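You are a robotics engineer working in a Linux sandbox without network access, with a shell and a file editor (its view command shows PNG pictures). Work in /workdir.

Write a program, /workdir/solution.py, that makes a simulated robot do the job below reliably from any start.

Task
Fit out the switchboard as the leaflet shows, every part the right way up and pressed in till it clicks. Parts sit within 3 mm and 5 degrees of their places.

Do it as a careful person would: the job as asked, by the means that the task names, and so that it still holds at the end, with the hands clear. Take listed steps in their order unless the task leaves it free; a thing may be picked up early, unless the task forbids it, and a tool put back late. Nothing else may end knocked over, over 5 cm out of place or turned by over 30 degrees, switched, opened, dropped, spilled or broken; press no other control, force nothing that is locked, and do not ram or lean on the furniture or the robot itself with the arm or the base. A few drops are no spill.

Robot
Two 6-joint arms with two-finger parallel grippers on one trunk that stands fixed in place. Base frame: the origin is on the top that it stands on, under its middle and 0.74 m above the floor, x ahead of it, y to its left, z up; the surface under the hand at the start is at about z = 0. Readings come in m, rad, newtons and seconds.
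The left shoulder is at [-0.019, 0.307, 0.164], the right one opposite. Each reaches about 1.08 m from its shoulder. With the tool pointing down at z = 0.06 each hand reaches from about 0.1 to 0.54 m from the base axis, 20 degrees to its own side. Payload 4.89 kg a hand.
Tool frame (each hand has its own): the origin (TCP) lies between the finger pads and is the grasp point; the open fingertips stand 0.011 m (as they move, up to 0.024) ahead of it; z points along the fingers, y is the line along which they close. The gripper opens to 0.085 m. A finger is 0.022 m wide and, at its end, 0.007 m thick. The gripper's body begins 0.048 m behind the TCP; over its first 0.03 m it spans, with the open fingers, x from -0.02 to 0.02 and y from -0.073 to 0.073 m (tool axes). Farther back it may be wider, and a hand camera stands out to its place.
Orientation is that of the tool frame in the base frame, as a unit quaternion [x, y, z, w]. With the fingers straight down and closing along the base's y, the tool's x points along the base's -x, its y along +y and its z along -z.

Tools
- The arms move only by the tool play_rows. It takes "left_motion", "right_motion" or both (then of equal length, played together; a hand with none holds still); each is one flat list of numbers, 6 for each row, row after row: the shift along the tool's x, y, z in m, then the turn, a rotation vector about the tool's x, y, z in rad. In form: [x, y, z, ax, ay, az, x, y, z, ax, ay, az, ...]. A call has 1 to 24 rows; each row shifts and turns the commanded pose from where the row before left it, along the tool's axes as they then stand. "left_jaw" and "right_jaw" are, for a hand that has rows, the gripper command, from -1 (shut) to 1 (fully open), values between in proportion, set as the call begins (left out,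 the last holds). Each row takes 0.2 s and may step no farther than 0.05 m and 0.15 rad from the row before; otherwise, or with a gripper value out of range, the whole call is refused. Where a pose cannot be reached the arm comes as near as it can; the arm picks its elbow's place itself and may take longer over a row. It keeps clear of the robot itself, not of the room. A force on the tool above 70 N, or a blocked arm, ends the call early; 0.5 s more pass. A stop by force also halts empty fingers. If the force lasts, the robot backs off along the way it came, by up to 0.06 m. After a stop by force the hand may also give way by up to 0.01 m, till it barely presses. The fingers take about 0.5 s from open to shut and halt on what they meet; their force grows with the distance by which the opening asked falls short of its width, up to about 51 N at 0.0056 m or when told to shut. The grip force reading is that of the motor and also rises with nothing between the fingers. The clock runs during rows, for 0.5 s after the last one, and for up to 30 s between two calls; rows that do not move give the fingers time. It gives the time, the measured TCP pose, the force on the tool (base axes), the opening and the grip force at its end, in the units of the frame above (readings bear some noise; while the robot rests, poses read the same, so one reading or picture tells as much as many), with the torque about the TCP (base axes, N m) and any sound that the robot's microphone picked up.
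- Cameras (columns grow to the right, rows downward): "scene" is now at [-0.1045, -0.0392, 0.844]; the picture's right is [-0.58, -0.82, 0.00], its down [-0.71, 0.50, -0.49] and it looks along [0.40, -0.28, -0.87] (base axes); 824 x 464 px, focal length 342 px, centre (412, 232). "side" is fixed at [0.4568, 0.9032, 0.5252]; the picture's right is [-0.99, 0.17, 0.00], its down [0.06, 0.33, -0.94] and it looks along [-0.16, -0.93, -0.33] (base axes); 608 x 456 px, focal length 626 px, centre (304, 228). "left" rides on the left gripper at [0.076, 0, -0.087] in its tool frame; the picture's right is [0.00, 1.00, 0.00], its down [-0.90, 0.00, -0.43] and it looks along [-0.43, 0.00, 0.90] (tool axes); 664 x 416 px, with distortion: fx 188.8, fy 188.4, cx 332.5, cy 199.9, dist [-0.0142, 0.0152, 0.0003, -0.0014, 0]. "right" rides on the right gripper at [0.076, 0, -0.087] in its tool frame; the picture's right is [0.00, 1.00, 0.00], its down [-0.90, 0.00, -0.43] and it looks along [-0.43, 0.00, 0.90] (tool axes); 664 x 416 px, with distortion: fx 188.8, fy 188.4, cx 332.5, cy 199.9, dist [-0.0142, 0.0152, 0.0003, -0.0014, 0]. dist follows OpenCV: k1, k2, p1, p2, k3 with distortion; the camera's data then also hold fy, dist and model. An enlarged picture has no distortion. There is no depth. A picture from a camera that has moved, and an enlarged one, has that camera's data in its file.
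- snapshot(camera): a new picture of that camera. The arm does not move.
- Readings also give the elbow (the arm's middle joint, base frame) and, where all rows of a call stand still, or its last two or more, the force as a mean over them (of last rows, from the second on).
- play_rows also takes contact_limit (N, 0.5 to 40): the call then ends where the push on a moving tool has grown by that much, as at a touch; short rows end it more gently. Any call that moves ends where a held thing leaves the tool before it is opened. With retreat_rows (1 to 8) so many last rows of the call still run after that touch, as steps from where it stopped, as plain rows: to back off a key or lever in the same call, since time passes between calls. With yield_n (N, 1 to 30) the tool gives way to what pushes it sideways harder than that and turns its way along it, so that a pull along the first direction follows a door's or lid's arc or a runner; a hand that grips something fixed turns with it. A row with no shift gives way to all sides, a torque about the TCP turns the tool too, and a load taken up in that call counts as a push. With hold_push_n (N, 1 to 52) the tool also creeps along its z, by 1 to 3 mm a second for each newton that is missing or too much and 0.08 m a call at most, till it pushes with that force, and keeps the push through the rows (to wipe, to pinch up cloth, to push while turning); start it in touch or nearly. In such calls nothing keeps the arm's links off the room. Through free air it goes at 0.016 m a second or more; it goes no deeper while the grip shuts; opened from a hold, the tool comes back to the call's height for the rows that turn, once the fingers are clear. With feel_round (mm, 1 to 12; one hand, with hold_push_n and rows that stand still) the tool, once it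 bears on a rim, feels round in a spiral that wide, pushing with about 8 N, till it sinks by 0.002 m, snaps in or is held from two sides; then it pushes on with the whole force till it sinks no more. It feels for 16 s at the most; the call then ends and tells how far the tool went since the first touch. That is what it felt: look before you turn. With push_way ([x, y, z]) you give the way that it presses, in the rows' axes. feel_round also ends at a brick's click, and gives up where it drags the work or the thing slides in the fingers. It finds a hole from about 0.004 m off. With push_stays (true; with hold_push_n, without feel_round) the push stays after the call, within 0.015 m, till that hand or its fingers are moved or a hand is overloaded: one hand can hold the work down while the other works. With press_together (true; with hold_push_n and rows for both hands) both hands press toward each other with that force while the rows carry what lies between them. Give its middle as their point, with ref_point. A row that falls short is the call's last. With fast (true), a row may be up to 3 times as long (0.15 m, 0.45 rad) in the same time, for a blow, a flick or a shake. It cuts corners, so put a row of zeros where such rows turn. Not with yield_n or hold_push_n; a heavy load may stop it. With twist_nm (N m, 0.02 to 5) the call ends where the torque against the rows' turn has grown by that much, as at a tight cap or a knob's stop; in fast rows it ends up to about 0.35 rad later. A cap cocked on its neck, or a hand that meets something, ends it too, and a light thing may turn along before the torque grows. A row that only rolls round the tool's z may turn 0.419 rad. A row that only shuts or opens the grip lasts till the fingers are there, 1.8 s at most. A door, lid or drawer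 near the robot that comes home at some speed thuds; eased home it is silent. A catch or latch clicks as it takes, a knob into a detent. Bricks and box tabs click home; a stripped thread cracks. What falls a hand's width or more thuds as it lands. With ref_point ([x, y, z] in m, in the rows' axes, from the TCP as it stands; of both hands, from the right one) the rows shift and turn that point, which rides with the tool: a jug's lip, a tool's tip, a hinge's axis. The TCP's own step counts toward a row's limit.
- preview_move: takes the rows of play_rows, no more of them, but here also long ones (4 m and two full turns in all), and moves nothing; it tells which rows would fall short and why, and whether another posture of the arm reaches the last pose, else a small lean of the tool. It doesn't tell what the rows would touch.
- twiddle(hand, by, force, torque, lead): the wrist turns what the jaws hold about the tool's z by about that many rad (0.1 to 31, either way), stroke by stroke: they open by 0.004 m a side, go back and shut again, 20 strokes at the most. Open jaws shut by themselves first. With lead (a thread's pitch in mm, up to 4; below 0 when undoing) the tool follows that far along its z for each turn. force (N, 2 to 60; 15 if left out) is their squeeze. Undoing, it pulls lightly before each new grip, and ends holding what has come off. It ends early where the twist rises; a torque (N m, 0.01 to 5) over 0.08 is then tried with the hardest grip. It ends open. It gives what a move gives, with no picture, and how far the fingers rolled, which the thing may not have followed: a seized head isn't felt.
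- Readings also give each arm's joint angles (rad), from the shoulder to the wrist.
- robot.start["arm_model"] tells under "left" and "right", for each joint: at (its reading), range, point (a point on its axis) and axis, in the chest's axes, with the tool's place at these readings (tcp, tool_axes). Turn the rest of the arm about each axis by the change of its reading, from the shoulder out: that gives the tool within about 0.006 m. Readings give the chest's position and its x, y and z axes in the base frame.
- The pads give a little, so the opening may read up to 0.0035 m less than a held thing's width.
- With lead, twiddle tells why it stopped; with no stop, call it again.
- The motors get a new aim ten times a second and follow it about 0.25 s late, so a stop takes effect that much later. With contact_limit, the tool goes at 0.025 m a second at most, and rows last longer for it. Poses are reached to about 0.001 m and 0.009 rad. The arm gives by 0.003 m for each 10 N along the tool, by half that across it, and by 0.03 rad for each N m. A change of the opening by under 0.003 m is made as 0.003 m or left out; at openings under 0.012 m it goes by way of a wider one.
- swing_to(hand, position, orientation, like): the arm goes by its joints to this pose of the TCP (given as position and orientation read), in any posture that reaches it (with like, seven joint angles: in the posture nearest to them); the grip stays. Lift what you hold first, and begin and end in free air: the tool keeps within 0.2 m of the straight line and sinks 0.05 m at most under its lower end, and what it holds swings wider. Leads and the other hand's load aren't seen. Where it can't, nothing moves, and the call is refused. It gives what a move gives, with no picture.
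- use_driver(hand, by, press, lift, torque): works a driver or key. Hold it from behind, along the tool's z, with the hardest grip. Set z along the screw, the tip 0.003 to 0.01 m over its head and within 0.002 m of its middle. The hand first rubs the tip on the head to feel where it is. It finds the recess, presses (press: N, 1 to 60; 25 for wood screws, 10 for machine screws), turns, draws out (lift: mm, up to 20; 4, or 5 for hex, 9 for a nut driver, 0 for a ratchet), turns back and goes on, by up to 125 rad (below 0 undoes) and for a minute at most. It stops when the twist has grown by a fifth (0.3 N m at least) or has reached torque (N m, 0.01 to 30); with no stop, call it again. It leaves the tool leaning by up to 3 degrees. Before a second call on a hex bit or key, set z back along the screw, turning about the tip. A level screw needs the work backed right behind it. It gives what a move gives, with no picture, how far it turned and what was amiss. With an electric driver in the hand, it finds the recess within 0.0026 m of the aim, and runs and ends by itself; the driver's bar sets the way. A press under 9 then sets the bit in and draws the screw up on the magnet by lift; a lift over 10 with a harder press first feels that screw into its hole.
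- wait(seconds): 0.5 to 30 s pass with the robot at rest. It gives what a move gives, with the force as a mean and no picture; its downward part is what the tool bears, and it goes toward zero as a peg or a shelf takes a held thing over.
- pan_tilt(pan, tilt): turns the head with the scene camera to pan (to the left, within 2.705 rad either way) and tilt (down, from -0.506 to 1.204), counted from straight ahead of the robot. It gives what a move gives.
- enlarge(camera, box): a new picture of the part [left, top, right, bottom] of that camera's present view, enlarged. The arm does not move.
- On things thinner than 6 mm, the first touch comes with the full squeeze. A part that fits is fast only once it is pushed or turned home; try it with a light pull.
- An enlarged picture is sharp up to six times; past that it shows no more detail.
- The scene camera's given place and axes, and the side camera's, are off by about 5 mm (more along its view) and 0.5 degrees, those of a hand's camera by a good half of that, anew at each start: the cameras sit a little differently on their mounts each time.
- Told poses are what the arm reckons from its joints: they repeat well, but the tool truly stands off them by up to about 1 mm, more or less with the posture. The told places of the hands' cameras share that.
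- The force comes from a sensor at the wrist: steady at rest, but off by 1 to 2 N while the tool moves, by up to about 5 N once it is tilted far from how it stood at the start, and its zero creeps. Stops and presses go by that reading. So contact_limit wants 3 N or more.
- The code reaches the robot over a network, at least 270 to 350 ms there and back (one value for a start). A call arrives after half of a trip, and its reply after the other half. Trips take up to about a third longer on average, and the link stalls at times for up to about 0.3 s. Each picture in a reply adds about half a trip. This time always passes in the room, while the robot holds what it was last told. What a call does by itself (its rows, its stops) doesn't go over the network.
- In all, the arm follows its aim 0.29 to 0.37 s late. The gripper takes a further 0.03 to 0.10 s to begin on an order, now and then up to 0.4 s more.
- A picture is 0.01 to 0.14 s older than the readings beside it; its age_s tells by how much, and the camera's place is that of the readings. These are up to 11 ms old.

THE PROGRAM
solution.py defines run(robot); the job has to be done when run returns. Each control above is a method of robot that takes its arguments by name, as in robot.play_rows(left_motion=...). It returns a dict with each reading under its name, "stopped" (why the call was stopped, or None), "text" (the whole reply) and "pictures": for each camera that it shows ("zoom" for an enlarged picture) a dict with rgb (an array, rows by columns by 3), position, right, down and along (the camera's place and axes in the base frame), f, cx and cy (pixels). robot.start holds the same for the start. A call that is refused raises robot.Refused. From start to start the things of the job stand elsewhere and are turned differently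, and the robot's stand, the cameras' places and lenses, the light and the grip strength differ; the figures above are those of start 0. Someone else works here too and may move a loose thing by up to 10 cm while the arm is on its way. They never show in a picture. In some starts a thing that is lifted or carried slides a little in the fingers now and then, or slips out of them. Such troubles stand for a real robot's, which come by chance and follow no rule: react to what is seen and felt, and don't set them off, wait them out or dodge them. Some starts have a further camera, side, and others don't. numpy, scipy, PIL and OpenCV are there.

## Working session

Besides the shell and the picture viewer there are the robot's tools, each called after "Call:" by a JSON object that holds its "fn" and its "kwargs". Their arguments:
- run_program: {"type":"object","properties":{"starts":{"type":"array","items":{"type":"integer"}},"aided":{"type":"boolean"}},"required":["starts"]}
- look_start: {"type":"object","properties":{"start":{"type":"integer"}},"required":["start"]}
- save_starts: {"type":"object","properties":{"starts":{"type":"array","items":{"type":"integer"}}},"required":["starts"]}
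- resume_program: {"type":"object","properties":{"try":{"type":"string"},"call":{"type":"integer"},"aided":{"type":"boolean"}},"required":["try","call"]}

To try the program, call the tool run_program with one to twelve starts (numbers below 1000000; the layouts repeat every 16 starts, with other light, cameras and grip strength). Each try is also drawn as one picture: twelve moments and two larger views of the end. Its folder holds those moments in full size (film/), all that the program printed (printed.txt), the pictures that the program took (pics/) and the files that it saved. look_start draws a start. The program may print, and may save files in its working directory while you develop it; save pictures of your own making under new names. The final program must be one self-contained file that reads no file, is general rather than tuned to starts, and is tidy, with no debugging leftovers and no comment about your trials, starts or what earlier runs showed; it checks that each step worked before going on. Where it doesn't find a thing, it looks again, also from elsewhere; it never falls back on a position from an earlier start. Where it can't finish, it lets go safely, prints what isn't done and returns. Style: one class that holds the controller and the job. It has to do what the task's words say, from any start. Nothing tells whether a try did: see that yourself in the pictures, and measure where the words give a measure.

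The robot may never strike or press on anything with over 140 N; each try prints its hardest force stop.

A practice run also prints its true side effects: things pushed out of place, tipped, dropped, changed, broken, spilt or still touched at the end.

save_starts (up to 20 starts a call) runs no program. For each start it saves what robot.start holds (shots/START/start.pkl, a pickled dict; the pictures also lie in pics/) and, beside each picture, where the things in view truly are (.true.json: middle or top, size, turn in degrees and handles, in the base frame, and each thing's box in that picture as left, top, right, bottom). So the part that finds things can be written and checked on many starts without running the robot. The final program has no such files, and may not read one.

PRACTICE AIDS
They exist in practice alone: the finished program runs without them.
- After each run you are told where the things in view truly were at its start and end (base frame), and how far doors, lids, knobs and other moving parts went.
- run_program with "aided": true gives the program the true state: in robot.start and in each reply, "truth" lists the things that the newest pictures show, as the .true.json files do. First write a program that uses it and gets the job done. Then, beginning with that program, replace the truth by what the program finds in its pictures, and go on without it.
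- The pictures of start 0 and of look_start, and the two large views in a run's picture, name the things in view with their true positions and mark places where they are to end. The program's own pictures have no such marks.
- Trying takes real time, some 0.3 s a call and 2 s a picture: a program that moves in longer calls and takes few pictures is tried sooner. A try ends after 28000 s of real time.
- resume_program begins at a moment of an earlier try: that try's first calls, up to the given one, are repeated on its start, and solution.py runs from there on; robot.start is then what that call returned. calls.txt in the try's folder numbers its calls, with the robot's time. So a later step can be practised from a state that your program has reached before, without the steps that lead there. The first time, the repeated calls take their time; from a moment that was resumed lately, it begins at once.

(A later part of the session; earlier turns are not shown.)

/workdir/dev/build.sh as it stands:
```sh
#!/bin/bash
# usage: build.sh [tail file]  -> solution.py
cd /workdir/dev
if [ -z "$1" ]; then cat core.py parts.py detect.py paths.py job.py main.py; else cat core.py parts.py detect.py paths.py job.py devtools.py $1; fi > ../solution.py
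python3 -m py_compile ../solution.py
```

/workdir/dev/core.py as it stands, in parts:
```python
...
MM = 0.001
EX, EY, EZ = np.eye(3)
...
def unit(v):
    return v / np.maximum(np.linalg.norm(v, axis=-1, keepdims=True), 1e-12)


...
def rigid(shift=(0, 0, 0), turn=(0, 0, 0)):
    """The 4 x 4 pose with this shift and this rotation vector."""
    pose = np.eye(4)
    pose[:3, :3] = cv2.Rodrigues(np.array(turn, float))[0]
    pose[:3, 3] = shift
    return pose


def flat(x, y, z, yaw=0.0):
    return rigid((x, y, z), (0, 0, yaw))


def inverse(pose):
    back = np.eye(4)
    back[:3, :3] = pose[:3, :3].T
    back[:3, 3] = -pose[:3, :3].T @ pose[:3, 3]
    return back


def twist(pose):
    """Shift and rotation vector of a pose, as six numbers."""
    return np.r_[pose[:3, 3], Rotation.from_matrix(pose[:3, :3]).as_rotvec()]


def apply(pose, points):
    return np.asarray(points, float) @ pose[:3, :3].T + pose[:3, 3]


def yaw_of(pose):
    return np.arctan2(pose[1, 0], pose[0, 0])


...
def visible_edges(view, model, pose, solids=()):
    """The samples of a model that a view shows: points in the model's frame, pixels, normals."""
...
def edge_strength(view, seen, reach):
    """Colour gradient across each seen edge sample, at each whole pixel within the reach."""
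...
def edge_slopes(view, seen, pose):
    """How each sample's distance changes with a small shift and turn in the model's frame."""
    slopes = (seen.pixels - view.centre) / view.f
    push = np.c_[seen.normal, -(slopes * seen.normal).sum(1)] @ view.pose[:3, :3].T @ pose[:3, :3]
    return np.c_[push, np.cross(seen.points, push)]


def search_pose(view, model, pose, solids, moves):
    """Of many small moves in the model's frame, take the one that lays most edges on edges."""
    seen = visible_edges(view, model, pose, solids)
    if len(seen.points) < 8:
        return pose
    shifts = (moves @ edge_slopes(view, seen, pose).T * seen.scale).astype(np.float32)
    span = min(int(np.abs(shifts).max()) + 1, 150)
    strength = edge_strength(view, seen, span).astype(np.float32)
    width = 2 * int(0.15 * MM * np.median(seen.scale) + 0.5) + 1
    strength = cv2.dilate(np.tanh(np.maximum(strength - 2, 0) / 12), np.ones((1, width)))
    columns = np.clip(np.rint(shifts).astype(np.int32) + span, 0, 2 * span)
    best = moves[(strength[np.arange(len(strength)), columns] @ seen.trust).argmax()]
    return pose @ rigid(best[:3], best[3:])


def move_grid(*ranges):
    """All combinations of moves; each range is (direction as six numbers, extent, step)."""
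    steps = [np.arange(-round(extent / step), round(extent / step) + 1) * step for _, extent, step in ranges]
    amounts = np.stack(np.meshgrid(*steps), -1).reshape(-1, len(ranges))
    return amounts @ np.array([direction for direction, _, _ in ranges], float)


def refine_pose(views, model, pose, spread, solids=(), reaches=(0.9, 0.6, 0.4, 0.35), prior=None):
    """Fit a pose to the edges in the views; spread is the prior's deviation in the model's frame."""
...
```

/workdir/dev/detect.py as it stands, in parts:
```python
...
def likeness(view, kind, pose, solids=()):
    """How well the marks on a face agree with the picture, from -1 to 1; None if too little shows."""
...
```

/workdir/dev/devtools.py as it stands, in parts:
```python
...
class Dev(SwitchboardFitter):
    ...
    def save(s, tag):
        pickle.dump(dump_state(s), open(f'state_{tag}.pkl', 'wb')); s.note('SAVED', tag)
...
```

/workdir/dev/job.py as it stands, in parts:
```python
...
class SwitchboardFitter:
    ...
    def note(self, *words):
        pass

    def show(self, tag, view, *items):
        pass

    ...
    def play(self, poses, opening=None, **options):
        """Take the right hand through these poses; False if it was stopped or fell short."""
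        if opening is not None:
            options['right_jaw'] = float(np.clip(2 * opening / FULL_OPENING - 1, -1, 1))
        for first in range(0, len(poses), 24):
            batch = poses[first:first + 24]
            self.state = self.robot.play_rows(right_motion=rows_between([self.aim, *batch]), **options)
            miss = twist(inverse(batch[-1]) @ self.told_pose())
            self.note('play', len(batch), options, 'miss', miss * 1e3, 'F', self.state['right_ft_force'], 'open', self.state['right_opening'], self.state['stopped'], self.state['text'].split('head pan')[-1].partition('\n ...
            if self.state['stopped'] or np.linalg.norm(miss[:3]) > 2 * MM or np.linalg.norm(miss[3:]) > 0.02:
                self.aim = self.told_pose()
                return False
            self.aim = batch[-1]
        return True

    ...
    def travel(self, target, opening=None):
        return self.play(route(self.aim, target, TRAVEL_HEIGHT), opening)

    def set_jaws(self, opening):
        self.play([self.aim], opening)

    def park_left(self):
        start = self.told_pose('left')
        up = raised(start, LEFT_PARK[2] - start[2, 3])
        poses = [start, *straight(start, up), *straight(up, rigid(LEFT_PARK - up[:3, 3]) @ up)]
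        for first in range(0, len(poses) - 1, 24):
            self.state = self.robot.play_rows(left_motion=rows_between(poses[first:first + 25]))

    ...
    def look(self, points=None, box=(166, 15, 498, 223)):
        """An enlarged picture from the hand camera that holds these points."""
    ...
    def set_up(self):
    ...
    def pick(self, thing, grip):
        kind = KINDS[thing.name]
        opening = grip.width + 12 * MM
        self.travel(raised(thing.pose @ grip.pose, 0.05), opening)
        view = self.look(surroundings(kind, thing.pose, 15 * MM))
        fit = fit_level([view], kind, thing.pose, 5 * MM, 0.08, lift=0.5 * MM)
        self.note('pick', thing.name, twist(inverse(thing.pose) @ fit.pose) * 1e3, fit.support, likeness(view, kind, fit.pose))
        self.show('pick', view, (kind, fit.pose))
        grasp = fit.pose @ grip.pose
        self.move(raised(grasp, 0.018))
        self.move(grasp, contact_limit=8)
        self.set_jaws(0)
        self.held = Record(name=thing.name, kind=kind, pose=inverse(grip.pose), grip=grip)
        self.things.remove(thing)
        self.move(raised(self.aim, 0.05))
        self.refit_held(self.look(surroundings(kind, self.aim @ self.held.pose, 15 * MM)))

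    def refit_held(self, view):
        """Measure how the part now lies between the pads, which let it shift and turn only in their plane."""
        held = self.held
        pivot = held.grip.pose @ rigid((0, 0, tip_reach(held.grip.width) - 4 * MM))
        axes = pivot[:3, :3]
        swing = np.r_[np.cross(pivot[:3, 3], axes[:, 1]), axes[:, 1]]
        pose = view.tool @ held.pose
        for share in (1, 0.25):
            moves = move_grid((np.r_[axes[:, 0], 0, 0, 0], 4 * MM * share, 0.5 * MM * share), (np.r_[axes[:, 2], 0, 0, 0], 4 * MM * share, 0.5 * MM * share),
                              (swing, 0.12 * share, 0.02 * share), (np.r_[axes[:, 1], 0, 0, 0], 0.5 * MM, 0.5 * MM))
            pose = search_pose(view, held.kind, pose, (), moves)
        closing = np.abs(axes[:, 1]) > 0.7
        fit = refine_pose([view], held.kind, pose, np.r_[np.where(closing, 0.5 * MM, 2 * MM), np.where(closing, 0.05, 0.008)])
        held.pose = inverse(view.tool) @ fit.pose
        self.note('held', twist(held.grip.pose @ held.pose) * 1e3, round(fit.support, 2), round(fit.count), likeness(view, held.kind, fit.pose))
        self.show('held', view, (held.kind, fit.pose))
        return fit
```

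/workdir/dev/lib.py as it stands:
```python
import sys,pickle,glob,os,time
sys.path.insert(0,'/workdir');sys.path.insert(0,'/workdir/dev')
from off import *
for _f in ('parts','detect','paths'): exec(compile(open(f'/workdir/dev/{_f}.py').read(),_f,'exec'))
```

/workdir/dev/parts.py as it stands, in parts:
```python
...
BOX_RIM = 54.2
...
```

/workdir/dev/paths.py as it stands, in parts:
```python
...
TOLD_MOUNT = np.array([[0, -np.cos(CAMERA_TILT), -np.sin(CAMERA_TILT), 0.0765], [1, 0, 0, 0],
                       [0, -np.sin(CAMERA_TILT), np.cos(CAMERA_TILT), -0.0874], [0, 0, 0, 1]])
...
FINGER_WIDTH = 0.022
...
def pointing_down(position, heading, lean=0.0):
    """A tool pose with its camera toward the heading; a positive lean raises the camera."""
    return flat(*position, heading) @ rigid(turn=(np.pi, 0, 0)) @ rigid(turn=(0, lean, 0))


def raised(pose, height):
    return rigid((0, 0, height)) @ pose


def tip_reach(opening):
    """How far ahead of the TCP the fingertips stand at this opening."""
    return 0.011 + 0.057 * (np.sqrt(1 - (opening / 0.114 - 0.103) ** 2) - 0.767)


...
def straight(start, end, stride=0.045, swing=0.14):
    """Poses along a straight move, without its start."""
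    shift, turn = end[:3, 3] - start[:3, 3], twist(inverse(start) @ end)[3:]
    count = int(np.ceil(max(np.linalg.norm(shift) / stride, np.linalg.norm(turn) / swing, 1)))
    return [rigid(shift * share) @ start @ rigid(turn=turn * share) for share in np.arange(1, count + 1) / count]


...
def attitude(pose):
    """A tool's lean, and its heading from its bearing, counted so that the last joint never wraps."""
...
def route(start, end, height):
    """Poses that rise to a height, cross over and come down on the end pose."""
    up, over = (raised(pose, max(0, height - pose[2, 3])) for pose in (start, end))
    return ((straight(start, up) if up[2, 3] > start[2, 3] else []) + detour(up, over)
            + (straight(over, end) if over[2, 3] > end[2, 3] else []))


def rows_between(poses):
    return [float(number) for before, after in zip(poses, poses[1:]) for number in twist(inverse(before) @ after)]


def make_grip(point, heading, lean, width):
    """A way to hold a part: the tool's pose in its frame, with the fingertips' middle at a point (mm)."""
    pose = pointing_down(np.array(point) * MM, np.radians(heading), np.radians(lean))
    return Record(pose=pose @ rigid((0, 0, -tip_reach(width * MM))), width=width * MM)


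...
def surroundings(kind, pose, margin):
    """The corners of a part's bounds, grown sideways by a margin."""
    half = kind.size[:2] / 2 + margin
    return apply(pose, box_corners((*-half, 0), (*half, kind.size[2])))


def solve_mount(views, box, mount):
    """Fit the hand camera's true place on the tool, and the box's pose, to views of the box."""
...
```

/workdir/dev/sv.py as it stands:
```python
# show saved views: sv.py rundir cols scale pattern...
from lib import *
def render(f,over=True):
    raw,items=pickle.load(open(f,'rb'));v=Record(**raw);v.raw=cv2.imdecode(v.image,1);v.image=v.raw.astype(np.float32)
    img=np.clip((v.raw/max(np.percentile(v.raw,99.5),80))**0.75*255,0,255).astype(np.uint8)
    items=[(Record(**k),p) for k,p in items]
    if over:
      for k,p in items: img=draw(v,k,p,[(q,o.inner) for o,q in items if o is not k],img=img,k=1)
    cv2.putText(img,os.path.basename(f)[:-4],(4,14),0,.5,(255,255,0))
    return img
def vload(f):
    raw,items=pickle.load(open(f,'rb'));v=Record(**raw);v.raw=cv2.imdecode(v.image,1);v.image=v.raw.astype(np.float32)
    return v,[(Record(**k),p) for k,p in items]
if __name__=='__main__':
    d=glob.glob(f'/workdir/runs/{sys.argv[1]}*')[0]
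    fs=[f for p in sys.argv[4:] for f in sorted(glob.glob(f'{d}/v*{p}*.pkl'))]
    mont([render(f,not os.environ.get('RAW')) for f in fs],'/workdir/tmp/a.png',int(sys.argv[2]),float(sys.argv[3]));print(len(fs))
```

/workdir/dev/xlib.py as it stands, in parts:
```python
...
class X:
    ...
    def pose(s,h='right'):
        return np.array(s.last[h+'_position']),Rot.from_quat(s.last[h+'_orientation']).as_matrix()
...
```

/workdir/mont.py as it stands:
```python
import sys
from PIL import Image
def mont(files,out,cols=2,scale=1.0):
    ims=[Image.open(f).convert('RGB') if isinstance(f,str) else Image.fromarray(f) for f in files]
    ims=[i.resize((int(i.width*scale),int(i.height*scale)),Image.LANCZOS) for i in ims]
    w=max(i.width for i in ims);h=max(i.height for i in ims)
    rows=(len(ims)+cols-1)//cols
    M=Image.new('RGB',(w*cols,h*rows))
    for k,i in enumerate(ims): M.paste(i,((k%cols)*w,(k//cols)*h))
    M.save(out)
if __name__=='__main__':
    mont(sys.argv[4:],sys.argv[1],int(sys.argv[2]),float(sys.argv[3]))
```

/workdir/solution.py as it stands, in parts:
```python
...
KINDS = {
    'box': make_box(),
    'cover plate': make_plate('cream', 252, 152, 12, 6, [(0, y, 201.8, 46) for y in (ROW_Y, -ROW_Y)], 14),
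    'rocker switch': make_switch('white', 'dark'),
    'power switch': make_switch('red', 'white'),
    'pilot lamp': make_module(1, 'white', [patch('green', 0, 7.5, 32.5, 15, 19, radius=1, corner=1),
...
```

View /workdir/tmp/a.png

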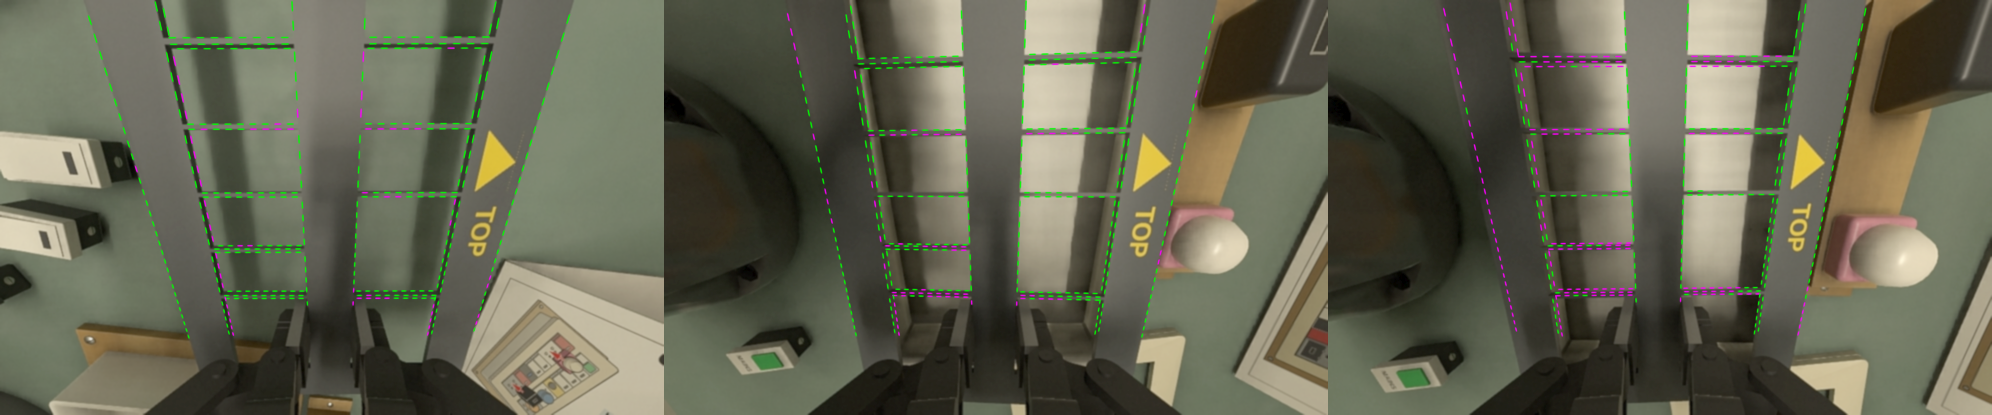

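```bash
cd /workdir; python3 - <<'E'
import sys;sys.path.insert(0,'dev')
from sv import *
D='runs/010_start2/'
for f in sorted(glob.glob(D+'v*.pkl')):
    v,_=vload(f);print(f[-18:],v.tool[:3,3]*1e3,attitude(v.tool)[:3]*1e3,np.degrees(yaw_of(v.tool)))
E
grep "play" runs/010_start2/log.txt | head -12 | cut -c1-110; sed -n 19,27p runs/010_start2/calls.txt | cut -c1-400; cat runs/010_start2/pics/020_zoom.json
```

```text
/v0018_001_box.pkl [ 300.2  -439.99  299.99] [ 0.24 -2.82  0.  ] 89.88488716898087
/v0018_002_box.pkl [ 299.72 -219.87  299.53] [ 1.85  4.54 -0.  ] 90.09703273492353
/v0018_003_box.pkl [ 310.4  -376.61  198.98] [ 0.88  0.75 -0.  ] -90.04385994362676
/v0018_004_box.pkl [ 301.03 -396.99  190.44] [ -2.09 435.76   0.  ] -179.91360988778564
/v0018_005_box.pkl [ 311.75 -417.25  169.87] [ 3.33  0.17 -0.  ] 89.79313800564445
v0020_006_pick.pkl [ 368.4  -188.45   77.67] [ 1.41 -3.61  0.  ] 98.18127030303799
v0025_007_held.pkl [ 368.1  -188.42   77.26] [-7.14  2.1   0.  ] 98.18360865483282
v0027_008_held.pkl [ 271.04 -471.11   93.32] [11.2   2.51 -0.  ] 89.91935436751001
v0029_009_held.pkl [ 272.64 -473.53   89.16] [98.13  3.03 -0.  ] 89.95150576850205
v0032_010_held.pkl [ 272.18 -473.2    78.27] [107.21  26.77  -0.  ] 90.14716184708178
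[2 5] play 1 {} miss [0.1 0.4 0.2 0.  0.  0. ] F [-0.7, 0.4, -0.2] open 0.0851 None 
[3 8] play 12 {'right_jaw': 1.0} miss [ 0.4   0.   -0.5   2.83 -0.    1.41] F [0.2, 0.1, 0.2] open 0.0851 None
[5 11] play 6 {'right_jaw': 1.0} miss [ 0.9   0.2   0.6   2.83 -5.66  0.  ] F [1.3, -0.2, 0.1] open 0.0851 Non
[7 13] play 6 {'right_jaw': 1.0} miss [ 0.5   0.3   0.2  -2.83 -2.83  2.83] F [0.8, 0.2, -0.1] open 0.0851 Non
[9 16] play 6 {'right_jaw': 1.0} miss [ 0.5   0.    0.5   5.65 -2.83 -1.41] F [0.0, -0.4, -1.2] open 0.0851 No
[11 19] play 5 {'right_jaw': 1.0} miss [ 0.3  -0.6   0.   -2.83 -8.49 -2.83] F [0.2, 0.2, -0.1] open 0.0851 No
[13 26] play 24 {} miss [-0.51  0.88  1.1   2.83 -2.83  2.83] F [0.8, -0.2, -0.1] open 0.0851 None 
[15 30] play 13 {} miss [ 0.29  0.11 -0.19  3.91 -0.73  0.87] F [1.2, -0.1, -1.6] open 0.0851 None 
[17 34] play 13 {} miss [-0.09  0.52  0.1   0.   -0.    2.83] F [0.6, 0.4, -0.2] open 0.0851 None 
[19 48] play 8 {'right_jaw': -0.22352941176470587} miss [-0.08  0.86  0.06 -2.82 -0.2  -0.98] F [0.7, 0.3, -0.
[21 50] play 1 {} miss [-0.08 -0.19 -0.06  3.42 -8.26 -1.86] F [1.0, 0.2, -0.1] open 0.0333 None 
[22 52] play 1 {'contact_limit': 8} miss [-0.25 -0.42  0.24  3.22 -5.44  0.96] F [0.7, -0.3, 0.3] open 0.0333 
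19 48.5 s play_rows
20 48.9 s enlarge
21 50.3 s play_rows
22 52.0 s play_rows
23 53.3 s play_rows
24 54.7 s play_rows
25 55.0 s enlarge
26 58.8 s play_rows
27 59.2 s enlarge
{"position": [0.2684, -0.3971, 0.3021], "right": [-0.0021, 1.0, -0.0013], "down": [1.0, 0.0021, 0.0093], "along": [0.0093, -0.0012, -1.0], "f": 521.9, "cx": 332.3, "cy": 208.7, "age_s": 0.048}
```

```bash
cd /workdir
python3 - <<'E'
s=open('dev/core.py').read()
a=s.index('def search_pose');b=s.index('def move_grid')
s=s[:a]+'''def search_poses(view, model, pose, solids, moves, slack=0.15 * MM, most=1):
    """Of many small moves in the model's frame, take those that lay most edges on edges."""
    seen = visible_edges(view, model, pose, solids)
    if len(seen.points) < 8:
        return [pose]
    slopes = (edge_slopes(view, seen, pose).T * seen.scale).astype(np.float32)
    span = min(int(np.abs(moves[::len(moves) // 500 + 1] @ slopes).max()) + 2, 150)
    strength = np.tanh(np.maximum(edge_strength(view, seen, span) - 2, 0) / 12).astype(np.float32)
    strength = cv2.dilate(strength, np.ones((1, 2 * int(slack * np.median(seen.scale) + 0.5) + 1)))
    some = np.arange(0, len(strength), len(strength) // 300 + 1)
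    scores = np.concatenate([
        strength[some, np.clip(batch.astype(np.float32) @ slopes[:, some] + span + 0.5, 0, 2 * span).astype(int)]
        @ seen.trust[some] for batch in np.array_split(moves, len(moves) // 4000 + 1)])
    best = []
    for move in moves[np.argsort(-scores)[:300]]:
        if len(best) < most and all(np.std((move - other) @ slopes / seen.scale) > 2 * slack for other in best):
            best.append(move)
    return [pose @ rigid(move[:3], move[3:]) for move in best]


def search_pose(view, model, pose, solids, moves):
    return search_poses(view, model, pose, solids, moves)[0]


'''+s[b:]
open('dev/core.py','w').write(s)
s=open('dev/paths.py').read()
s+='''

def fit_held(view, kind, pose, grip, expected):
    """Fit a part in the fingers: near its last pose if that is as well borne out as expected, else widely."""
    axes, pivot = grip.pose[:3, :3].T, apply(grip.pose, (0, 0, tip_reach(grip.width) - 4 * MM))
    closing = np.abs(axes[1]) > 0.7
    spread = np.r_[np.where(closing, 0.6 * MM, 1.5 * MM), np.where(closing, 0.03, 0.012)]
    near = refine_pose([view], kind, pose, spread)
    if near.support > expected:
        return near
    step = MM / np.clip(kind.size[:2].max() / 2, 0.025, 0.06)
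    moves = move_grid(*[(np.r_[axis, 0, 0, 0], extent, MM) for axis, extent in zip(axes, (5 * MM, 0, 5 * MM))],
                      *[(np.r_[np.cross(pivot, axis), axis], extent, step)
                        for axis, extent in zip(axes, (0.08, 0.16, 0.05))])
    fits = [refine_pose([view], kind, start, 2 * spread, reaches=(1.6, 1.2, 0.9, 0.6, 0.4, 0.35))
            for start in search_poses(view, kind, pose, (), moves, 0.5 * MM, 8)]
    wide = max(fits, key=lambda fit: fit.support)
    return wide if wide.support > near.support + 0.03 else near
'''
open('dev/paths.py','w').write(s)
E
cat > dev/t3.py <<'E'
from sv import *
D='runs/010_start2/'
V=[vload(f)[0] for f in sorted(glob.glob(D+'v*_box.pkl'))]
for v in V: v.pose=v.tool@TOLD_MOUNT
M,box,st=solve_mount(V,flat(0.270,-0.398,0,-np.pi/2),TOLD_MOUNT)
k=KINDS['grid frame'];g=make_grip((72,0,4),180,0,21);H=inverse(g.pose)
for p in ('007_held','008_held','009_held','010_held'):
    v,it=vload(glob.glob(D+'v*'+p+'.pkl')[0]);v.pose=v.tool@M;t=time.time()
    r=fit_held(v,k,v.tool@H,g,0.8);H=inverse(v.tool)@r.pose
    print(p,twist(g.pose@H)*1e3,r.support,time.time()-t,'vs box',twist(inverse(box)@r.pose)*1e3)
E
python3 dev/t3.py
```

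```text
007_held [-0.99 -0.05  1.48  2.11  6.58 -1.37] 0.8843962368902876 0.01037454605102539 vs box [-283.05   85.3    50.1    -0.97   -0.26  140.63]
008_held [   1.59    0.72   -6.41   58.92 -105.88   -0.49] 0.8447231521900697 0.3533027172088623 vs box [  0.83  -0.76  59.56  56.28 -94.75  -2.88]
009_held [   1.57    0.65   -6.32   59.26 -105.33   -0.3 ] 0.8548497243852399 0.009734392166137695 vs box [ 0.58  0.7  61.76 56.05 -7.27 -4.55]
010_held [   1.53   -0.73   -5.61  -38.85 -107.71   -2.34] 0.8944113551053685 0.3297553062438965 vs box [  0.05  -2.16  52.29 -65.19  -0.54   4.35]
```

```bash
cd /workdir; python3 - <<'E'
s=open('dev/job.py').read()
a=s.index('    def refit_held')
s=s[:a]+'''    def refit_held(self, view):
        held = self.held
        fit = fit_held(view, held.kind, view.tool @ held.pose, held.grip, held.support - 0.08)
        held.pose, held.support = inverse(view.tool) @ fit.pose, fit.support
        self.note('held', twist(held.grip.pose @ held.pose) * 1e3, round(fit.support, 2), round(fit.count), likeness(view, held.kind, fit.pose))
        return fit

    def anchor(self, view, solids=()):
        """Shift a view, and the hand's reckoned place, so that the switchboard lies where it is known to."""
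        board = assembly(self.fitted)
        fit = refine_pose([view], board, self.box, [0.6 * MM] * 3 + [1e-4] * 3, solids, (1.2, 0.9, 0.6, 0.4))
        back = rigid(self.box[:3, 3] - fit.pose[:3, 3])
        self.note('anchor', back[:3, 3] * 1e3, round(fit.support, 2), round(fit.count))
        view.pose, view.tool = back @ view.pose, back @ view.tool
        view.solids = [(back @ pose, boxes) for pose, boxes in view.solids]
        self.aim = view.tool

    def align(self, goal, clearance):
        """Hang the held part over its goal, and correct until the picture agrees."""
        held, hover = self.held, raised(goal, clearance)
        self.travel(hover @ inverse(held.pose))
        for _ in range(4):
            view = self.look(np.vstack([surroundings(held.kind, pose, 22 * MM) for pose in (goal, hover)]))
            self.refit_held(view)
            self.anchor(view, [(view.tool @ held.pose, held.kind.inner)])
            self.show('align', view, (held.kind, view.tool @ held.pose), (assembly(self.fitted), self.box))
            error = twist(inverse(hover) @ view.tool @ held.pose)
            self.note('error', error * 1e3)
            if np.abs(error[:2]).max() < 1.5 * MM and np.abs(error[3:]).max() < 0.02:
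                return True
            self.play([raised(self.aim, 4 * MM)] + straight(raised(self.aim, 4 * MM), raised(hover, 4 * MM) @ inverse(held.pose)) + [hover @ inverse(held.pose)])
        return False

    def press(self, point, force, heading=180, lean=12, opening=0.0):
        grip = make_grip((0, 0, 0), heading, lean, opening / MM)
        touch = rigid(point) @ raised(grip.pose, FINGER_WIDTH / 2 * np.sin(np.radians(abs(lean))))
        self.play(route(self.aim, raised(touch, 0.012), touch[2, 3] + 0.025), opening)
        self.move(raised(touch, -0.02), contact_limit=4)
        self.note('touched', (self.aim[2, 3] - touch[2, 3]) * 1e3)
        self.play([self.aim] * 8, hold_push_n=force, push_way=[float(v) for v in self.aim[:3, :3].T @ -EZ])
        self.note('pressed', (self.aim[2, 3] - touch[2, 3]) * 1e3, self.state['right_ft_force'])
        self.move(raised(touch, 0.025))
'''
s=s.replace("pose=inverse(grip.pose), grip=grip)","pose=inverse(grip.pose), grip=grip, support=0.8)")
s=s.replace('''        if opening is not None:
            options['right_jaw']''','''        before = poses[-2] if len(poses) > 1 else self.aim
        last_step = poses[-1][:3, 3] - before[:3, 3]
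        if not options and np.linalg.norm(last_step) > 8 * MM:
            poses = [*poses[:-1], rigid(-4 * MM * unit(last_step)) @ poses[-1], poses[-1]]
        if opening is not None:
            options['right_jaw']''')
s=s.replace("self.state['text'].split('head pan')[-1].partition('\\n')[2])","self.state['text'].split('head pan')[-1].partition('\\n')[2].replace('\\n', ' | '), {k: v for k, v in self.state.items() if 'sound' in k or 'heard' in k})").replace("'open', self.state['right_opening'], self.state['stopped'],","'open', self.state['right_opening'],")
open('dev/job.py','w').write(s)
s=open('dev/paths.py').read()
s+='''

def assembly(parts):
    """One edge model of the box with these parts, each a name and a shift from the box's origin."""
    placed = [(KINDS['box'], np.zeros(3))] + [(KINDS[name], shift) for name, shift in parts]
    return Record(edges=np.vstack([kind.edges + np.r_[shift, np.zeros(11)] for kind, shift in placed]),
                  inner=np.vstack([kind.inner + np.tile(shift, 2) for kind, shift in placed]))
'''
open('dev/paths.py','w').write(s)
E
cat > dev/e1.py <<'E'
def run(robot):
    s = Dev(robot)
    s.set_up(); s.save('setup')
    frame = [t for t in s.things if t.name == 'grid frame'][0]
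    s.pick(frame, make_grip((72, 0, 4), 180, 0, 21)); s.save('held')
    kind = KINDS['grid frame']
    seat = s.box @ flat(0, 0, (BOX_RIM - 10) * MM)
    s.align(seat, 0.018); s.save('hover')
    s.move(raised(seat, 0.013) @ inverse(s.held.pose))
    s.move(raised(seat, -0.003) @ inverse(s.held.pose), contact_limit=6)
    s.note('at', twist(inverse(seat) @ s.aim @ s.held.pose) * 1e3)
    v = s.look(surroundings(kind, seat, 15 * MM)); fit = s.refit_held(v); s.show('down', v, (kind, fit.pose))
    s.note('at', twist(inverse(seat) @ fit.pose) * 1e3)
    s.save('touch')
    s.set_jaws(0.033); s.move(raised(s.aim, 0.06))
    def measure(pose):
        s.travel(pointing_down((*(s.box[:2, 3] + (0.01, -0.02)), 0.17), np.pi / 2))
        v = s.look(surroundings(kind, seat, 15 * MM))
        fit = refine_pose([v], kind, pose, [2e-3] * 3 + [.03] * 3, reaches=(3, 2, 1.5, 1, .7, .6)); s.show('free', v, (kind, fit.pose))
        s.note('free', twist(inverse(seat) @ fit.pose) * 1e3, fit.support, [t for t in s.truth if 'frame' in t['name']])
        return fit.pose
    p = measure(fit.pose); s.save('released')
    for f in (15, 35):
        s.press(apply(seat, (0, 0, 0.014)), f, lean=0)
        p = measure(p)
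    s.save('pressed')
E
dev/build.sh e1.py
```

```text
(no output)
```

Call:
{"fn": "run_program", "kwargs": {"starts": [2], "aided": true}}

```text
start 2: the program ran to its end; ended at 104 s after 51 calls; force stops 2, the hardest at 80 N; side effects: none; picture: runs/011_start2/film.png
truly, at the start (base frame, m): grid frame middle [0.359, -0.117, 0.007], turned -82.0 degrees; pilot lamp module middle [0.089, -0.541, 0.016], turned -80.0 degrees; rocker switch module middle [0.2, -0.177, 0.017], turned -95.0 degrees; rocker switch module middle [0.15, -0.672, 0.017], turned -97.0 degrees; rocker switch module middle [0.225, -0.137, 0.017], turned -87.0 degrees; bell push module middle [0.142, -0.089, 0.017], turned -127.0 degrees; fan regulator module middle [0.165, 0.07, 0.02], turned -115.0 degrees; dimmer module middle [0.296, 0.058, 0.02], turned -104.0 degrees; power switch module middle [0.162, -0.745, 0.017], turned -63.0 degrees; socket module middle [0.172, -0.898, 0.015], turned -66.0 degrees; rocker switch module middle [0.212, -0.608, 0.017], turned -53.0 degrees; rocker switch module middle [0.208, -0.055, 0.017], turned -58.0 degrees; charging port module middle [0.137, -0.23, 0.015], turned -66.0 degrees; power switch module middle [0.214, -0.686, 0.017], turned -85.0 degrees; socket module middle [0.295, -0.876, 0.015], turned -105.0 degrees; cover plate middle [0.37, -0.667, 0.006], turned -82.0 degrees
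truly, at the end (base frame, m): grid frame middle [0.276, -0.4, 0.056], turned -90.0 degrees; pilot lamp module middle [0.089, -0.541, 0.016], turned -80.0 degrees; rocker switch module middle [0.2, -0.177, 0.017], turned -95.0 degrees; rocker switch module middle [0.15, -0.672, 0.017], turned -97.0 degrees; rocker switch module middle [0.225, -0.137, 0.017], turned -87.0 degrees; bell push module middle [0.142, -0.089, 0.017], turned -127.0 degrees; fan regulator module middle [0.165, 0.07, 0.02], turned -115.0 degrees; dimmer module middle [0.296, 0.058, 0.02], turned -104.0 degrees; power switch module middle [0.162, -0.745, 0.017], turned -63.0 degrees; socket module middle [0.172, -0.898, 0.015], turned -66.0 degrees; rocker switch module middle [0.212, -0.608, 0.017], turned -53.0 degrees; rocker switch module middle [0.208, -0.055, 0.017], turned -58.0 degrees; charging port module middle [0.137, -0.23, 0.015], turned -66.0 degrees; power switch module middle [0.214, -0.686, 0.017], turned -85.0 degrees; socket module middle [0.295, -0.876, 0.015], turned -105.0 degrees; cover plate middle [0.37, -0.667, 0.006], turned -82.0 degrees
```

```bash
cd /workdir; grep -v "found" runs/011_start2/log.txt | sed -n '10,$p' | sed 's/right joints allow[^|]*|\?//' | cut -c1-330; python3 dev/sv.py 011 3 0.85 align down free
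```

```text
[18 36] play 13 {} miss [ 0.25 -0.11  0.1   2.83  0.    7.07] F [1.2, -0.8, 0.1] open 0.0851  {}
[19 36] mount [ 0.27  0.16 -0.57 -5.83  1.17  2.25  3.43  2.49  0.88  0.07 -1.85] [-0.03 -0.06 -0.04  0.01  0.18 -0.08 -0.08 -0.02  0.05  0.22 -0.02  0.23 -0.03 -2.64 -0.12] box [  272.5   -399.53     0.19     0.       0.   -1568.38]
[19 36] SAVED setup
[20 53] play 9 {'right_jaw': -0.22352941176470587} miss [ 0.78 -0.91 -0.2   2.41  5.84 -4.61] F [0.2, -0.1, 0.1] open 0.0333  {}
[21 53] pick grid frame [ 0.67 -0.51  0.17  0.    0.01 -0.71] 0.8 0.36
[22 55] play 2 {} miss [ 0.26  0.89  0.37  1.92 -6.96  3.13] F [0.0, -0.8, -0.4] open 0.0333  {}
[23 56] play 1 {'contact_limit': 8} miss [ 0.48  0.72  0.17  1.92 -6.96  3.13] F [0.4, 0.0, -0.8] open 0.0333  {}
[24 58] play 1 {'right_jaw': -1.0} miss [ 0.48  0.72  0.07  1.92 -6.96  3.13] F [0.0, 0.0, 0.2] open 0.0207  {}
[25 60] play 3 {} miss [ 0.22  0.48  0.27  3.43 -8.27  5.96] F [1.8, -0.1, -1.3] open 0.0207  {}
[26 60] held [ 0.02 -0.49  0.61  2.14  8.87  4.62] 0.88 402 None
[26 60] SAVED held
[27 64] play 13 {} miss [ 0.57  1.21  0.5  -7.79 20.19 -5.02] F [0.1, 1.1, 1.6] open 0.0213  {}
[28 64] held [  1.91   0.55  -5.34  69.91 -77.81   3.11] 0.82 408 None
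[28 64] anchor [0. 0. 0.] 0.0 0
[28 64] error [  1.05   1.82  -5.07  75.68 -66.95   3.65]
[29 66] play 3 {} miss [  0.28  -0.13   0.28   3.27 -20.9    7.24] F [0.4, 0.0, -0.7] open 0.0207  {}
[30 66] held [  1.95   0.54  -5.25  68.06 -76.48   4.09] 0.86 408 None
[30 66] anchor [0. 0. 0.] 0.0 0
[30 66] error [  0.75   0.02  -1.7   -5.65 -20.    -4.3 ]
[31 69] play 3 {} miss [ 0.11 -0.22  0.18  7.01  4.1  -4.38] F [0.7, -0.5, -1.7] open 0.0207  {}
[32 69] held [  1.94   0.5   -5.24  67.86 -76.79   4.12] 0.86 408 None
[32 69] anchor [0. 0. 0.] 0.0 0
[32 69] error [ 0.18 -1.04  0.21 -6.74  4.04  5.13]
[32 69] SAVED hover
[33 70] play 1 {} miss [ 0.46  0.42 -0.27 -5.83  2.67  3.65] F [-0.1, 0.0, -1.5] open 0.0207  {}
[34 72] play 1 {'contact_limit': 6} miss [  1.25  -0.07 -11.84  -3.     2.67   3.76] F [0.4, 0.3, -0.9] open 0.0213 stopped in row 1 (right hand): the force on the tool changed by as much as was asked; the commanded pose now lies on the row's line, as far along as the tool got {}
[34 72] at [-0.41  1.11  9.05  2.71  2.39 -4.15]
[35 72] held [  1.93   0.91  -5.06 107.5  -79.52   7.36] 0.86 389 None
[35 72] at [-0.11  1.46  9.34 44.98  0.62 -1.91]
[35 72] SAVED touch
[36 74] play 1 {'right_jaw': -0.22352941176470587} miss [ 0.33  0.1  -0.11 -0.43 -1.02  2.07] F [0.0, 0.3, 0.1] open 0.0329  {}
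[37 76] play 3 {} miss [ 0.44  0.29 -0.32 -0.43 -1.02  2.07] F [0.8, -0.1, -0.1] open 0.0329  {}
[38 78] play 4 {} miss [ 0.63  0.1   0.   -4.24 -1.41 -1.41] F [0.4, 0.3, -0.5] open 0.0329  {}
[39 78] free [-0.18  1.24  4.74 73.63  2.68 -2.12] 0.72 [{'name': 'grid frame', 'centre': [0.273, -0.4, 0.056], 'size': [0.24, 0.14, 0.014], 'yaw': -90.0, 'tilt': 4, 'foot_top_z': [0.045, 0.068]}]
[39 78] SAVED released
[40 82] play 14 {'right_jaw': -1.0} miss [-0.1  -0.17 -0.23  4.    4.    2.  ] F [-0.2, -0.4, 0.7] open 0.0  {}
[41 84] play 1 {'contact_limit': 4} miss [ -0.2    0.03 -25.43   4.     4.     2.  ] F [0.5, 0.2, 1.7] open 0.0 stopped in row 1 (right hand): the force on the tool changed by as much as was asked; the commanded pose now lies on the row's line, as far along as the tool got {}
[41 84] touched 5.43
[42 85] play 8 {'hold_push_n': 15, 'push_way': [-0.0039959640363237126, 0.004003963964324321, 0.9999840001439988]} miss [ 0.1  0.7 -0.  -4.  -4.   0. ] F [1.2, -0.6, 0.4] open 0.0 stops so far: 1, the hardest at 80 N | stopped in row 4 (right hand): the force on the tool passed its limit at 80 N (the readings are from after the 
[42 85] pressed 5.43 [1.2, -0.6, 0.4]
[43 86] play 2 {} miss [-0.2  -0.57  0.57  2.    0.    2.  ] F [0.1, -0.1, -0.1] open 0.0 stops so far: 1, the hardest at 80 N {}
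[44 90] play 13 {} miss [-0.17  0.5   0.5   0.   -2.83 -0.  ] F [0.3, -0.4, 0.1] open 0.0 stops so far: 1, the hardest at 80 N {}
[45 90] free [ 0.12  2.13  4.58 71.74  6.81 -9.78] 0.7 [{'name': 'grid frame', 'centre': [0.274, -0.4, 0.056], 'size': [0.24, 0.14, 0.014], 'yaw': -91.0, 'tilt': 4, 'foot_top_z': [0.044, 0.068]}]
[46 94] play 14 {'right_jaw': -1.0} miss [-0.3   0.83 -0.53 -2.   -2.    4.  ] F [0.0, -0.8, 0.1] open 0.0 stops so far: 1, the hardest at 80 N {}
[47 96] play 1 {'contact_limit': 4} miss [ -0.5    0.63 -25.33  -2.    -2.     4.  ] F [0.6, 0.6, 0.2] open 0.0 stops so far: 2, the hardest at 80 N | stopped in row 1 (right hand): the force on the tool passed its limit at 70 N (the readings are from after the stop); the commanded pose is now the measured one {}
[47 96] touched 5.33
[48 98] play 8 {'hold_push_n': 35, 'push_way': [0.001995988024071564, -0.0020039879760721437, 0.9999960000239998]} miss [ -1.     0.     0.6   -0.02 -10.    -0.01] F [-10.0, 5.4, 35.8] open 0.0 stops so far: 2, the hardest at 80 N {}
[48 98] pressed 5.33 [-10.0, 5.4, 35.8]
[49 100] play 2 {} miss [ 0.3  -0.47 12.17  0.    0.    4.  ] F [0.1, 0.0, -0.1] open 0.0 stops so far: 2, the hardest at 80 N {}
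[50 103] play 13 {} miss [ 0.03  0.4  -0.2  -1.41 -1.41 -2.83] F [0.2, -0.2, -0.9] open 0.0 stops so far: 2, the hardest at 80 N {}
[51 103] free [ 0.64  3.91  4.51 78.43  3.37 -6.39] 0.7 [{'name': 'grid frame', 'centre': [0.276, -0.4, 0.056], 'size': [0.24, 0.14, 0.014], 'yaw': -90.0, 'tilt': 4, 'foot_top_z': [0.044, 0.068]}]
[51 103] SAVED pressed
7
```

```bash
cd /workdir
ls runs/011_start2/film; cat > dev/e2.py <<'E'
def run(robot):
    s = Dev(robot)
    s.park_left(); s.move(raised(s.aim, 0.02))
    rng = np.random.default_rng(1)
    A = pointing_down((0.29, -0.47, 0.15), np.pi / 2)
    def probe(tag):
        cmd = s.aim; v = s.look(); s.aim = cmd
        e = twist(inverse(cmd) @ v.tool) * 1e3
        print(tag.ljust(14), e[:3], e[3:].round(1), s.state['right_joint angles'], file=out, flush=True)
    def raw(poses):
        s.state = s.robot.play_rows(right_motion=rows_between([s.aim, *poses])); s.aim = poses[-1]
    out = open('probe.txt', 'w')
    s.travel(A); probe('A'); probe('again')
    for k in range(2): raw([raised(s.aim, -0.004)]); probe('down4')
    for t in ((20, 0, 0), (0, 20, 0), (0, 0, 20), (-5, 0, 0), (0, -5, 0), (0, 0, -5), (-15, -15, -15)):
        raw([s.aim @ rigid(turn=np.array(t) * 1e-3)]); probe(f'turn{t}')
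        raw([raised(s.aim, 0.004)]); probe('up4')
        raw([raised(s.aim, -0.002), raised(s.aim, -0.004)]); probe('down2x2')
    for k in range(4):
        B = pointing_down((0.33, -0.42 + rng.uniform(-.25, .25), 0.15), np.pi / 2 + rng.uniform(0, 1.5))
        raw(route(s.aim, B, .15)[:24]); raw(route(s.aim, A, .15)[:24]); probe('back')
        raw([raised(s.aim, -0.02)]); probe('down20')
        raw([raised(s.aim, -0.001 * i) for i in range(1, 7)]); probe('down1x6')
E
dev/build.sh e2.py; python3 mont.py tmp/a.png 2 0.8 runs/011_start2/film/*0[67]*
```

```text
00_0s.png
01_5s.png
02_17s.png
03_27s.png
04_32s.png
05_58s.png
06_64s.png
07_74s.png
08_82s.png
09_90s.png
10_103s.png
11_104s.png
```

Call:
{"fn": "run_program", "kwargs": {"starts": [2], "aided": true}}

```text
start 2: the program ran to its end; ended at 91 s after 79 calls; force stops 0; side effects: none; picture: runs/012_start2/film.png
truly, at the start (base frame, m): grid frame middle [0.359, -0.117, 0.007], turned -82.0 degrees; pilot lamp module middle [0.089, -0.541, 0.016], turned -80.0 degrees; rocker switch module middle [0.2, -0.177, 0.017], turned -95.0 degrees; rocker switch module middle [0.15, -0.672, 0.017], turned -97.0 degrees; rocker switch module middle [0.225, -0.137, 0.017], turned -87.0 degrees; bell push module middle [0.142, -0.089, 0.017], turned -127.0 degrees; fan regulator module middle [0.165, 0.07, 0.02], turned -115.0 degrees; dimmer module middle [0.296, 0.058, 0.02], turned -104.0 degrees; power switch module middle [0.162, -0.745, 0.017], turned -63.0 degrees; socket module middle [0.172, -0.898, 0.015], turned -66.0 degrees; rocker switch module middle [0.212, -0.608, 0.017], turned -53.0 degrees; rocker switch module middle [0.208, -0.055, 0.017], turned -58.0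 degrees; charging port module middle [0.137, -0.23, 0.015], turned -66.0 degrees; power switch module middle [0.214, -0.686, 0.017], turned -85.0 degrees; socket module middle [0.295, -0.876, 0.015], turned -105.0 degrees; cover plate middle [0.37, -0.667, 0.006], turned -82.0 degrees
truly, at the end (base frame, m): grid frame middle [0.359, -0.117, 0.007], turned -82.0 degrees; pilot lamp module middle [0.089, -0.541, 0.016], turned -80.0 degrees; rocker switch module middle [0.2, -0.177, 0.017], turned -95.0 degrees; rocker switch module middle [0.15, -0.672, 0.017], turned -97.0 degrees; rocker switch module middle [0.225, -0.137, 0.017], turned -87.0 degrees; bell push module middle [0.142, -0.089, 0.017], turned -127.0 degrees; fan regulator module middle [0.165, 0.07, 0.02], turned -115.0 degrees; dimmer module middle [0.296, 0.058, 0.02], turned -104.0 degrees; power switch module middle [0.162, -0.745, 0.017], turned -63.0 degrees; socket module middle [0.172, -0.898, 0.015], turned -66.0 degrees; rocker switch module middle [0.212, -0.608, 0.017], turned -53.0 degrees; rocker switch module middle [0.208, -0.055, 0.017], turned -58.0 degrees; charging port module middle [0.137, -0.23, 0.015], turned -66.0 degrees; power switch module middle [0.214, -0.686, 0.017], turned -85.0 degrees; socket module middle [0.295, -0.876, 0.015], turned -105.0 degrees; cover plate middle [0.37, -0.667, 0.006], turned -82.0 degrees
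```

```bash
cd /workdir; cut -c1-62 runs/012_start2/probe.txt
```

```text
A              [0.1  0.13 0.03] [-0.9  3.5 -5. ] [-0.819, -0.7
again          [0.05 0.13 0.03] [-0.7  3.5 -5.1] [-0.819, -0.7
down4          [-0.06  0.22  0.02] [-0.8  3.2 -4.9] [-0.82, -0
down4          [-0.24  0.37  0.44] [-0.6  3.8 -5.1] [-0.82, -0
turn(20, 0, 0) [-0.17  0.41  0.52] [-1.  -1.7  3.1] [-0.798, -
up4            [-0.03  0.47  0.46] [-1.  -1.8  2.8] [-0.798, -
down2x2        [-0.03  0.42 -0.43] [-1.6 -1.7  3. ] [-0.798, -
turn(0, 20, 0) [ 0.27 -0.22 -0.06] [0.4 0.9 2.8] [-0.815, -0.7
up4            [ 0.23 -0.37  0.37] [0.6 0.2 2.8] [-0.815, -0.7
down2x2        [ 0.37 -0.36 -0.37] [0.2 0.6 2.7] [-0.815, -0.7
turn(0, 0, 20) [ 0.42 -0.31  0.33] [ 0.2  0.9 -0. ] [-0.817, -
up4            [ 0.37 -0.41 -0.17] [ 0.   0.8 -0.2] [-0.817, -
down2x2        [ 0.47 -0.52 -0.07] [0.1 0.9 0.1] [-0.817, -0.7
turn(-5, 0, 0) [ 0.47 -0.52 -0.07] [5.  0.9 0.1] [-0.817, -0.7
up4            [ 0.5  -0.41  0.47] [5.  0.7 0.1] [-0.817, -0.7
down2x2        [ 0.63 -0.44 -0.16] [5.5 1.  0.1] [-0.817, -0.7
turn(0, -5, 0) [ 0.53 -0.43 -0.12] [-1.8  0.5  0.2] [-0.817, -
up4            [ 0.66 -0.63  0.38] [-1.5  0.3 -0. ] [-0.817, -
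down2x2        [ 0.63 -0.59 -0.26] [-1.6  0.5  0.1] [-0.817, -
turn(0, 0, -5) [ 0.68 -0.58 -0.26] [-1.6  0.5  5.1] [-0.817, -
up4            [ 0.61 -0.66 -0.12] [-1.7  0.2  4.7] [-0.817, -
down2x2        [ 0.76 -0.63  0.28] [-1.8  0.4  5.4] [-0.817, -
turn(-15, -15, -15) [ 0.85 -0.77  0.28] [-0.   3.5  0.1] [-0.8
up4            [ 1.07 -0.81  0.04] [-0.1  4.   0. ] [-0.82, -0
down2x2        [ 0.71 -0.61  0.39] [ 0.1  3.8 -0.4] [-0.82, -0
back           [ 0.88 -0.62  0.53] [ 0.4 -0.6 -0.1] [-0.817, -
down20         [ 0.88 -0.32 -0.47] [ 0.7 -0.6 -0.3] [-0.815, -
down1x6        [ 0.64 -0.52 -0.35] [ 0.5 -0.1 -0.2] [-0.815, -
back           [ 0.73 -0.15  0.77] [-0.1  1.9 -1.3] [-0.82, -0
down20         [ 1.12 -0.86  0.01] [-0.3  1.7 -2. ] [-0.819, -
down1x6        [ 0.93 -0.92 -0.23] [-0.2  1.7 -1.8] [-0.819, -
back           [ 0.83 -0.67  0.49] [ 0.9 -1.5 -1.7] [-0.815, -
down20         [ 0.64 -0.69 -0.01] [ 0.7 -1.5 -2.3] [-0.815, -
down1x6        [ 0.9  -0.55  0.7 ] [ 0.8 -1.2 -2.2] [-0.815, -
back           [ 1.1  -0.4   0.35] [-2.7 -0.1 -2.1] [-0.822, -
down20         [ 0.93 -0.26  0.03] [-2.3 -0.5 -2.3] [-0.817, -
down1x6        [ 0.82 -0.2  -0.33] [-2.6 -0.7 -2.1] [-0.817, -
```

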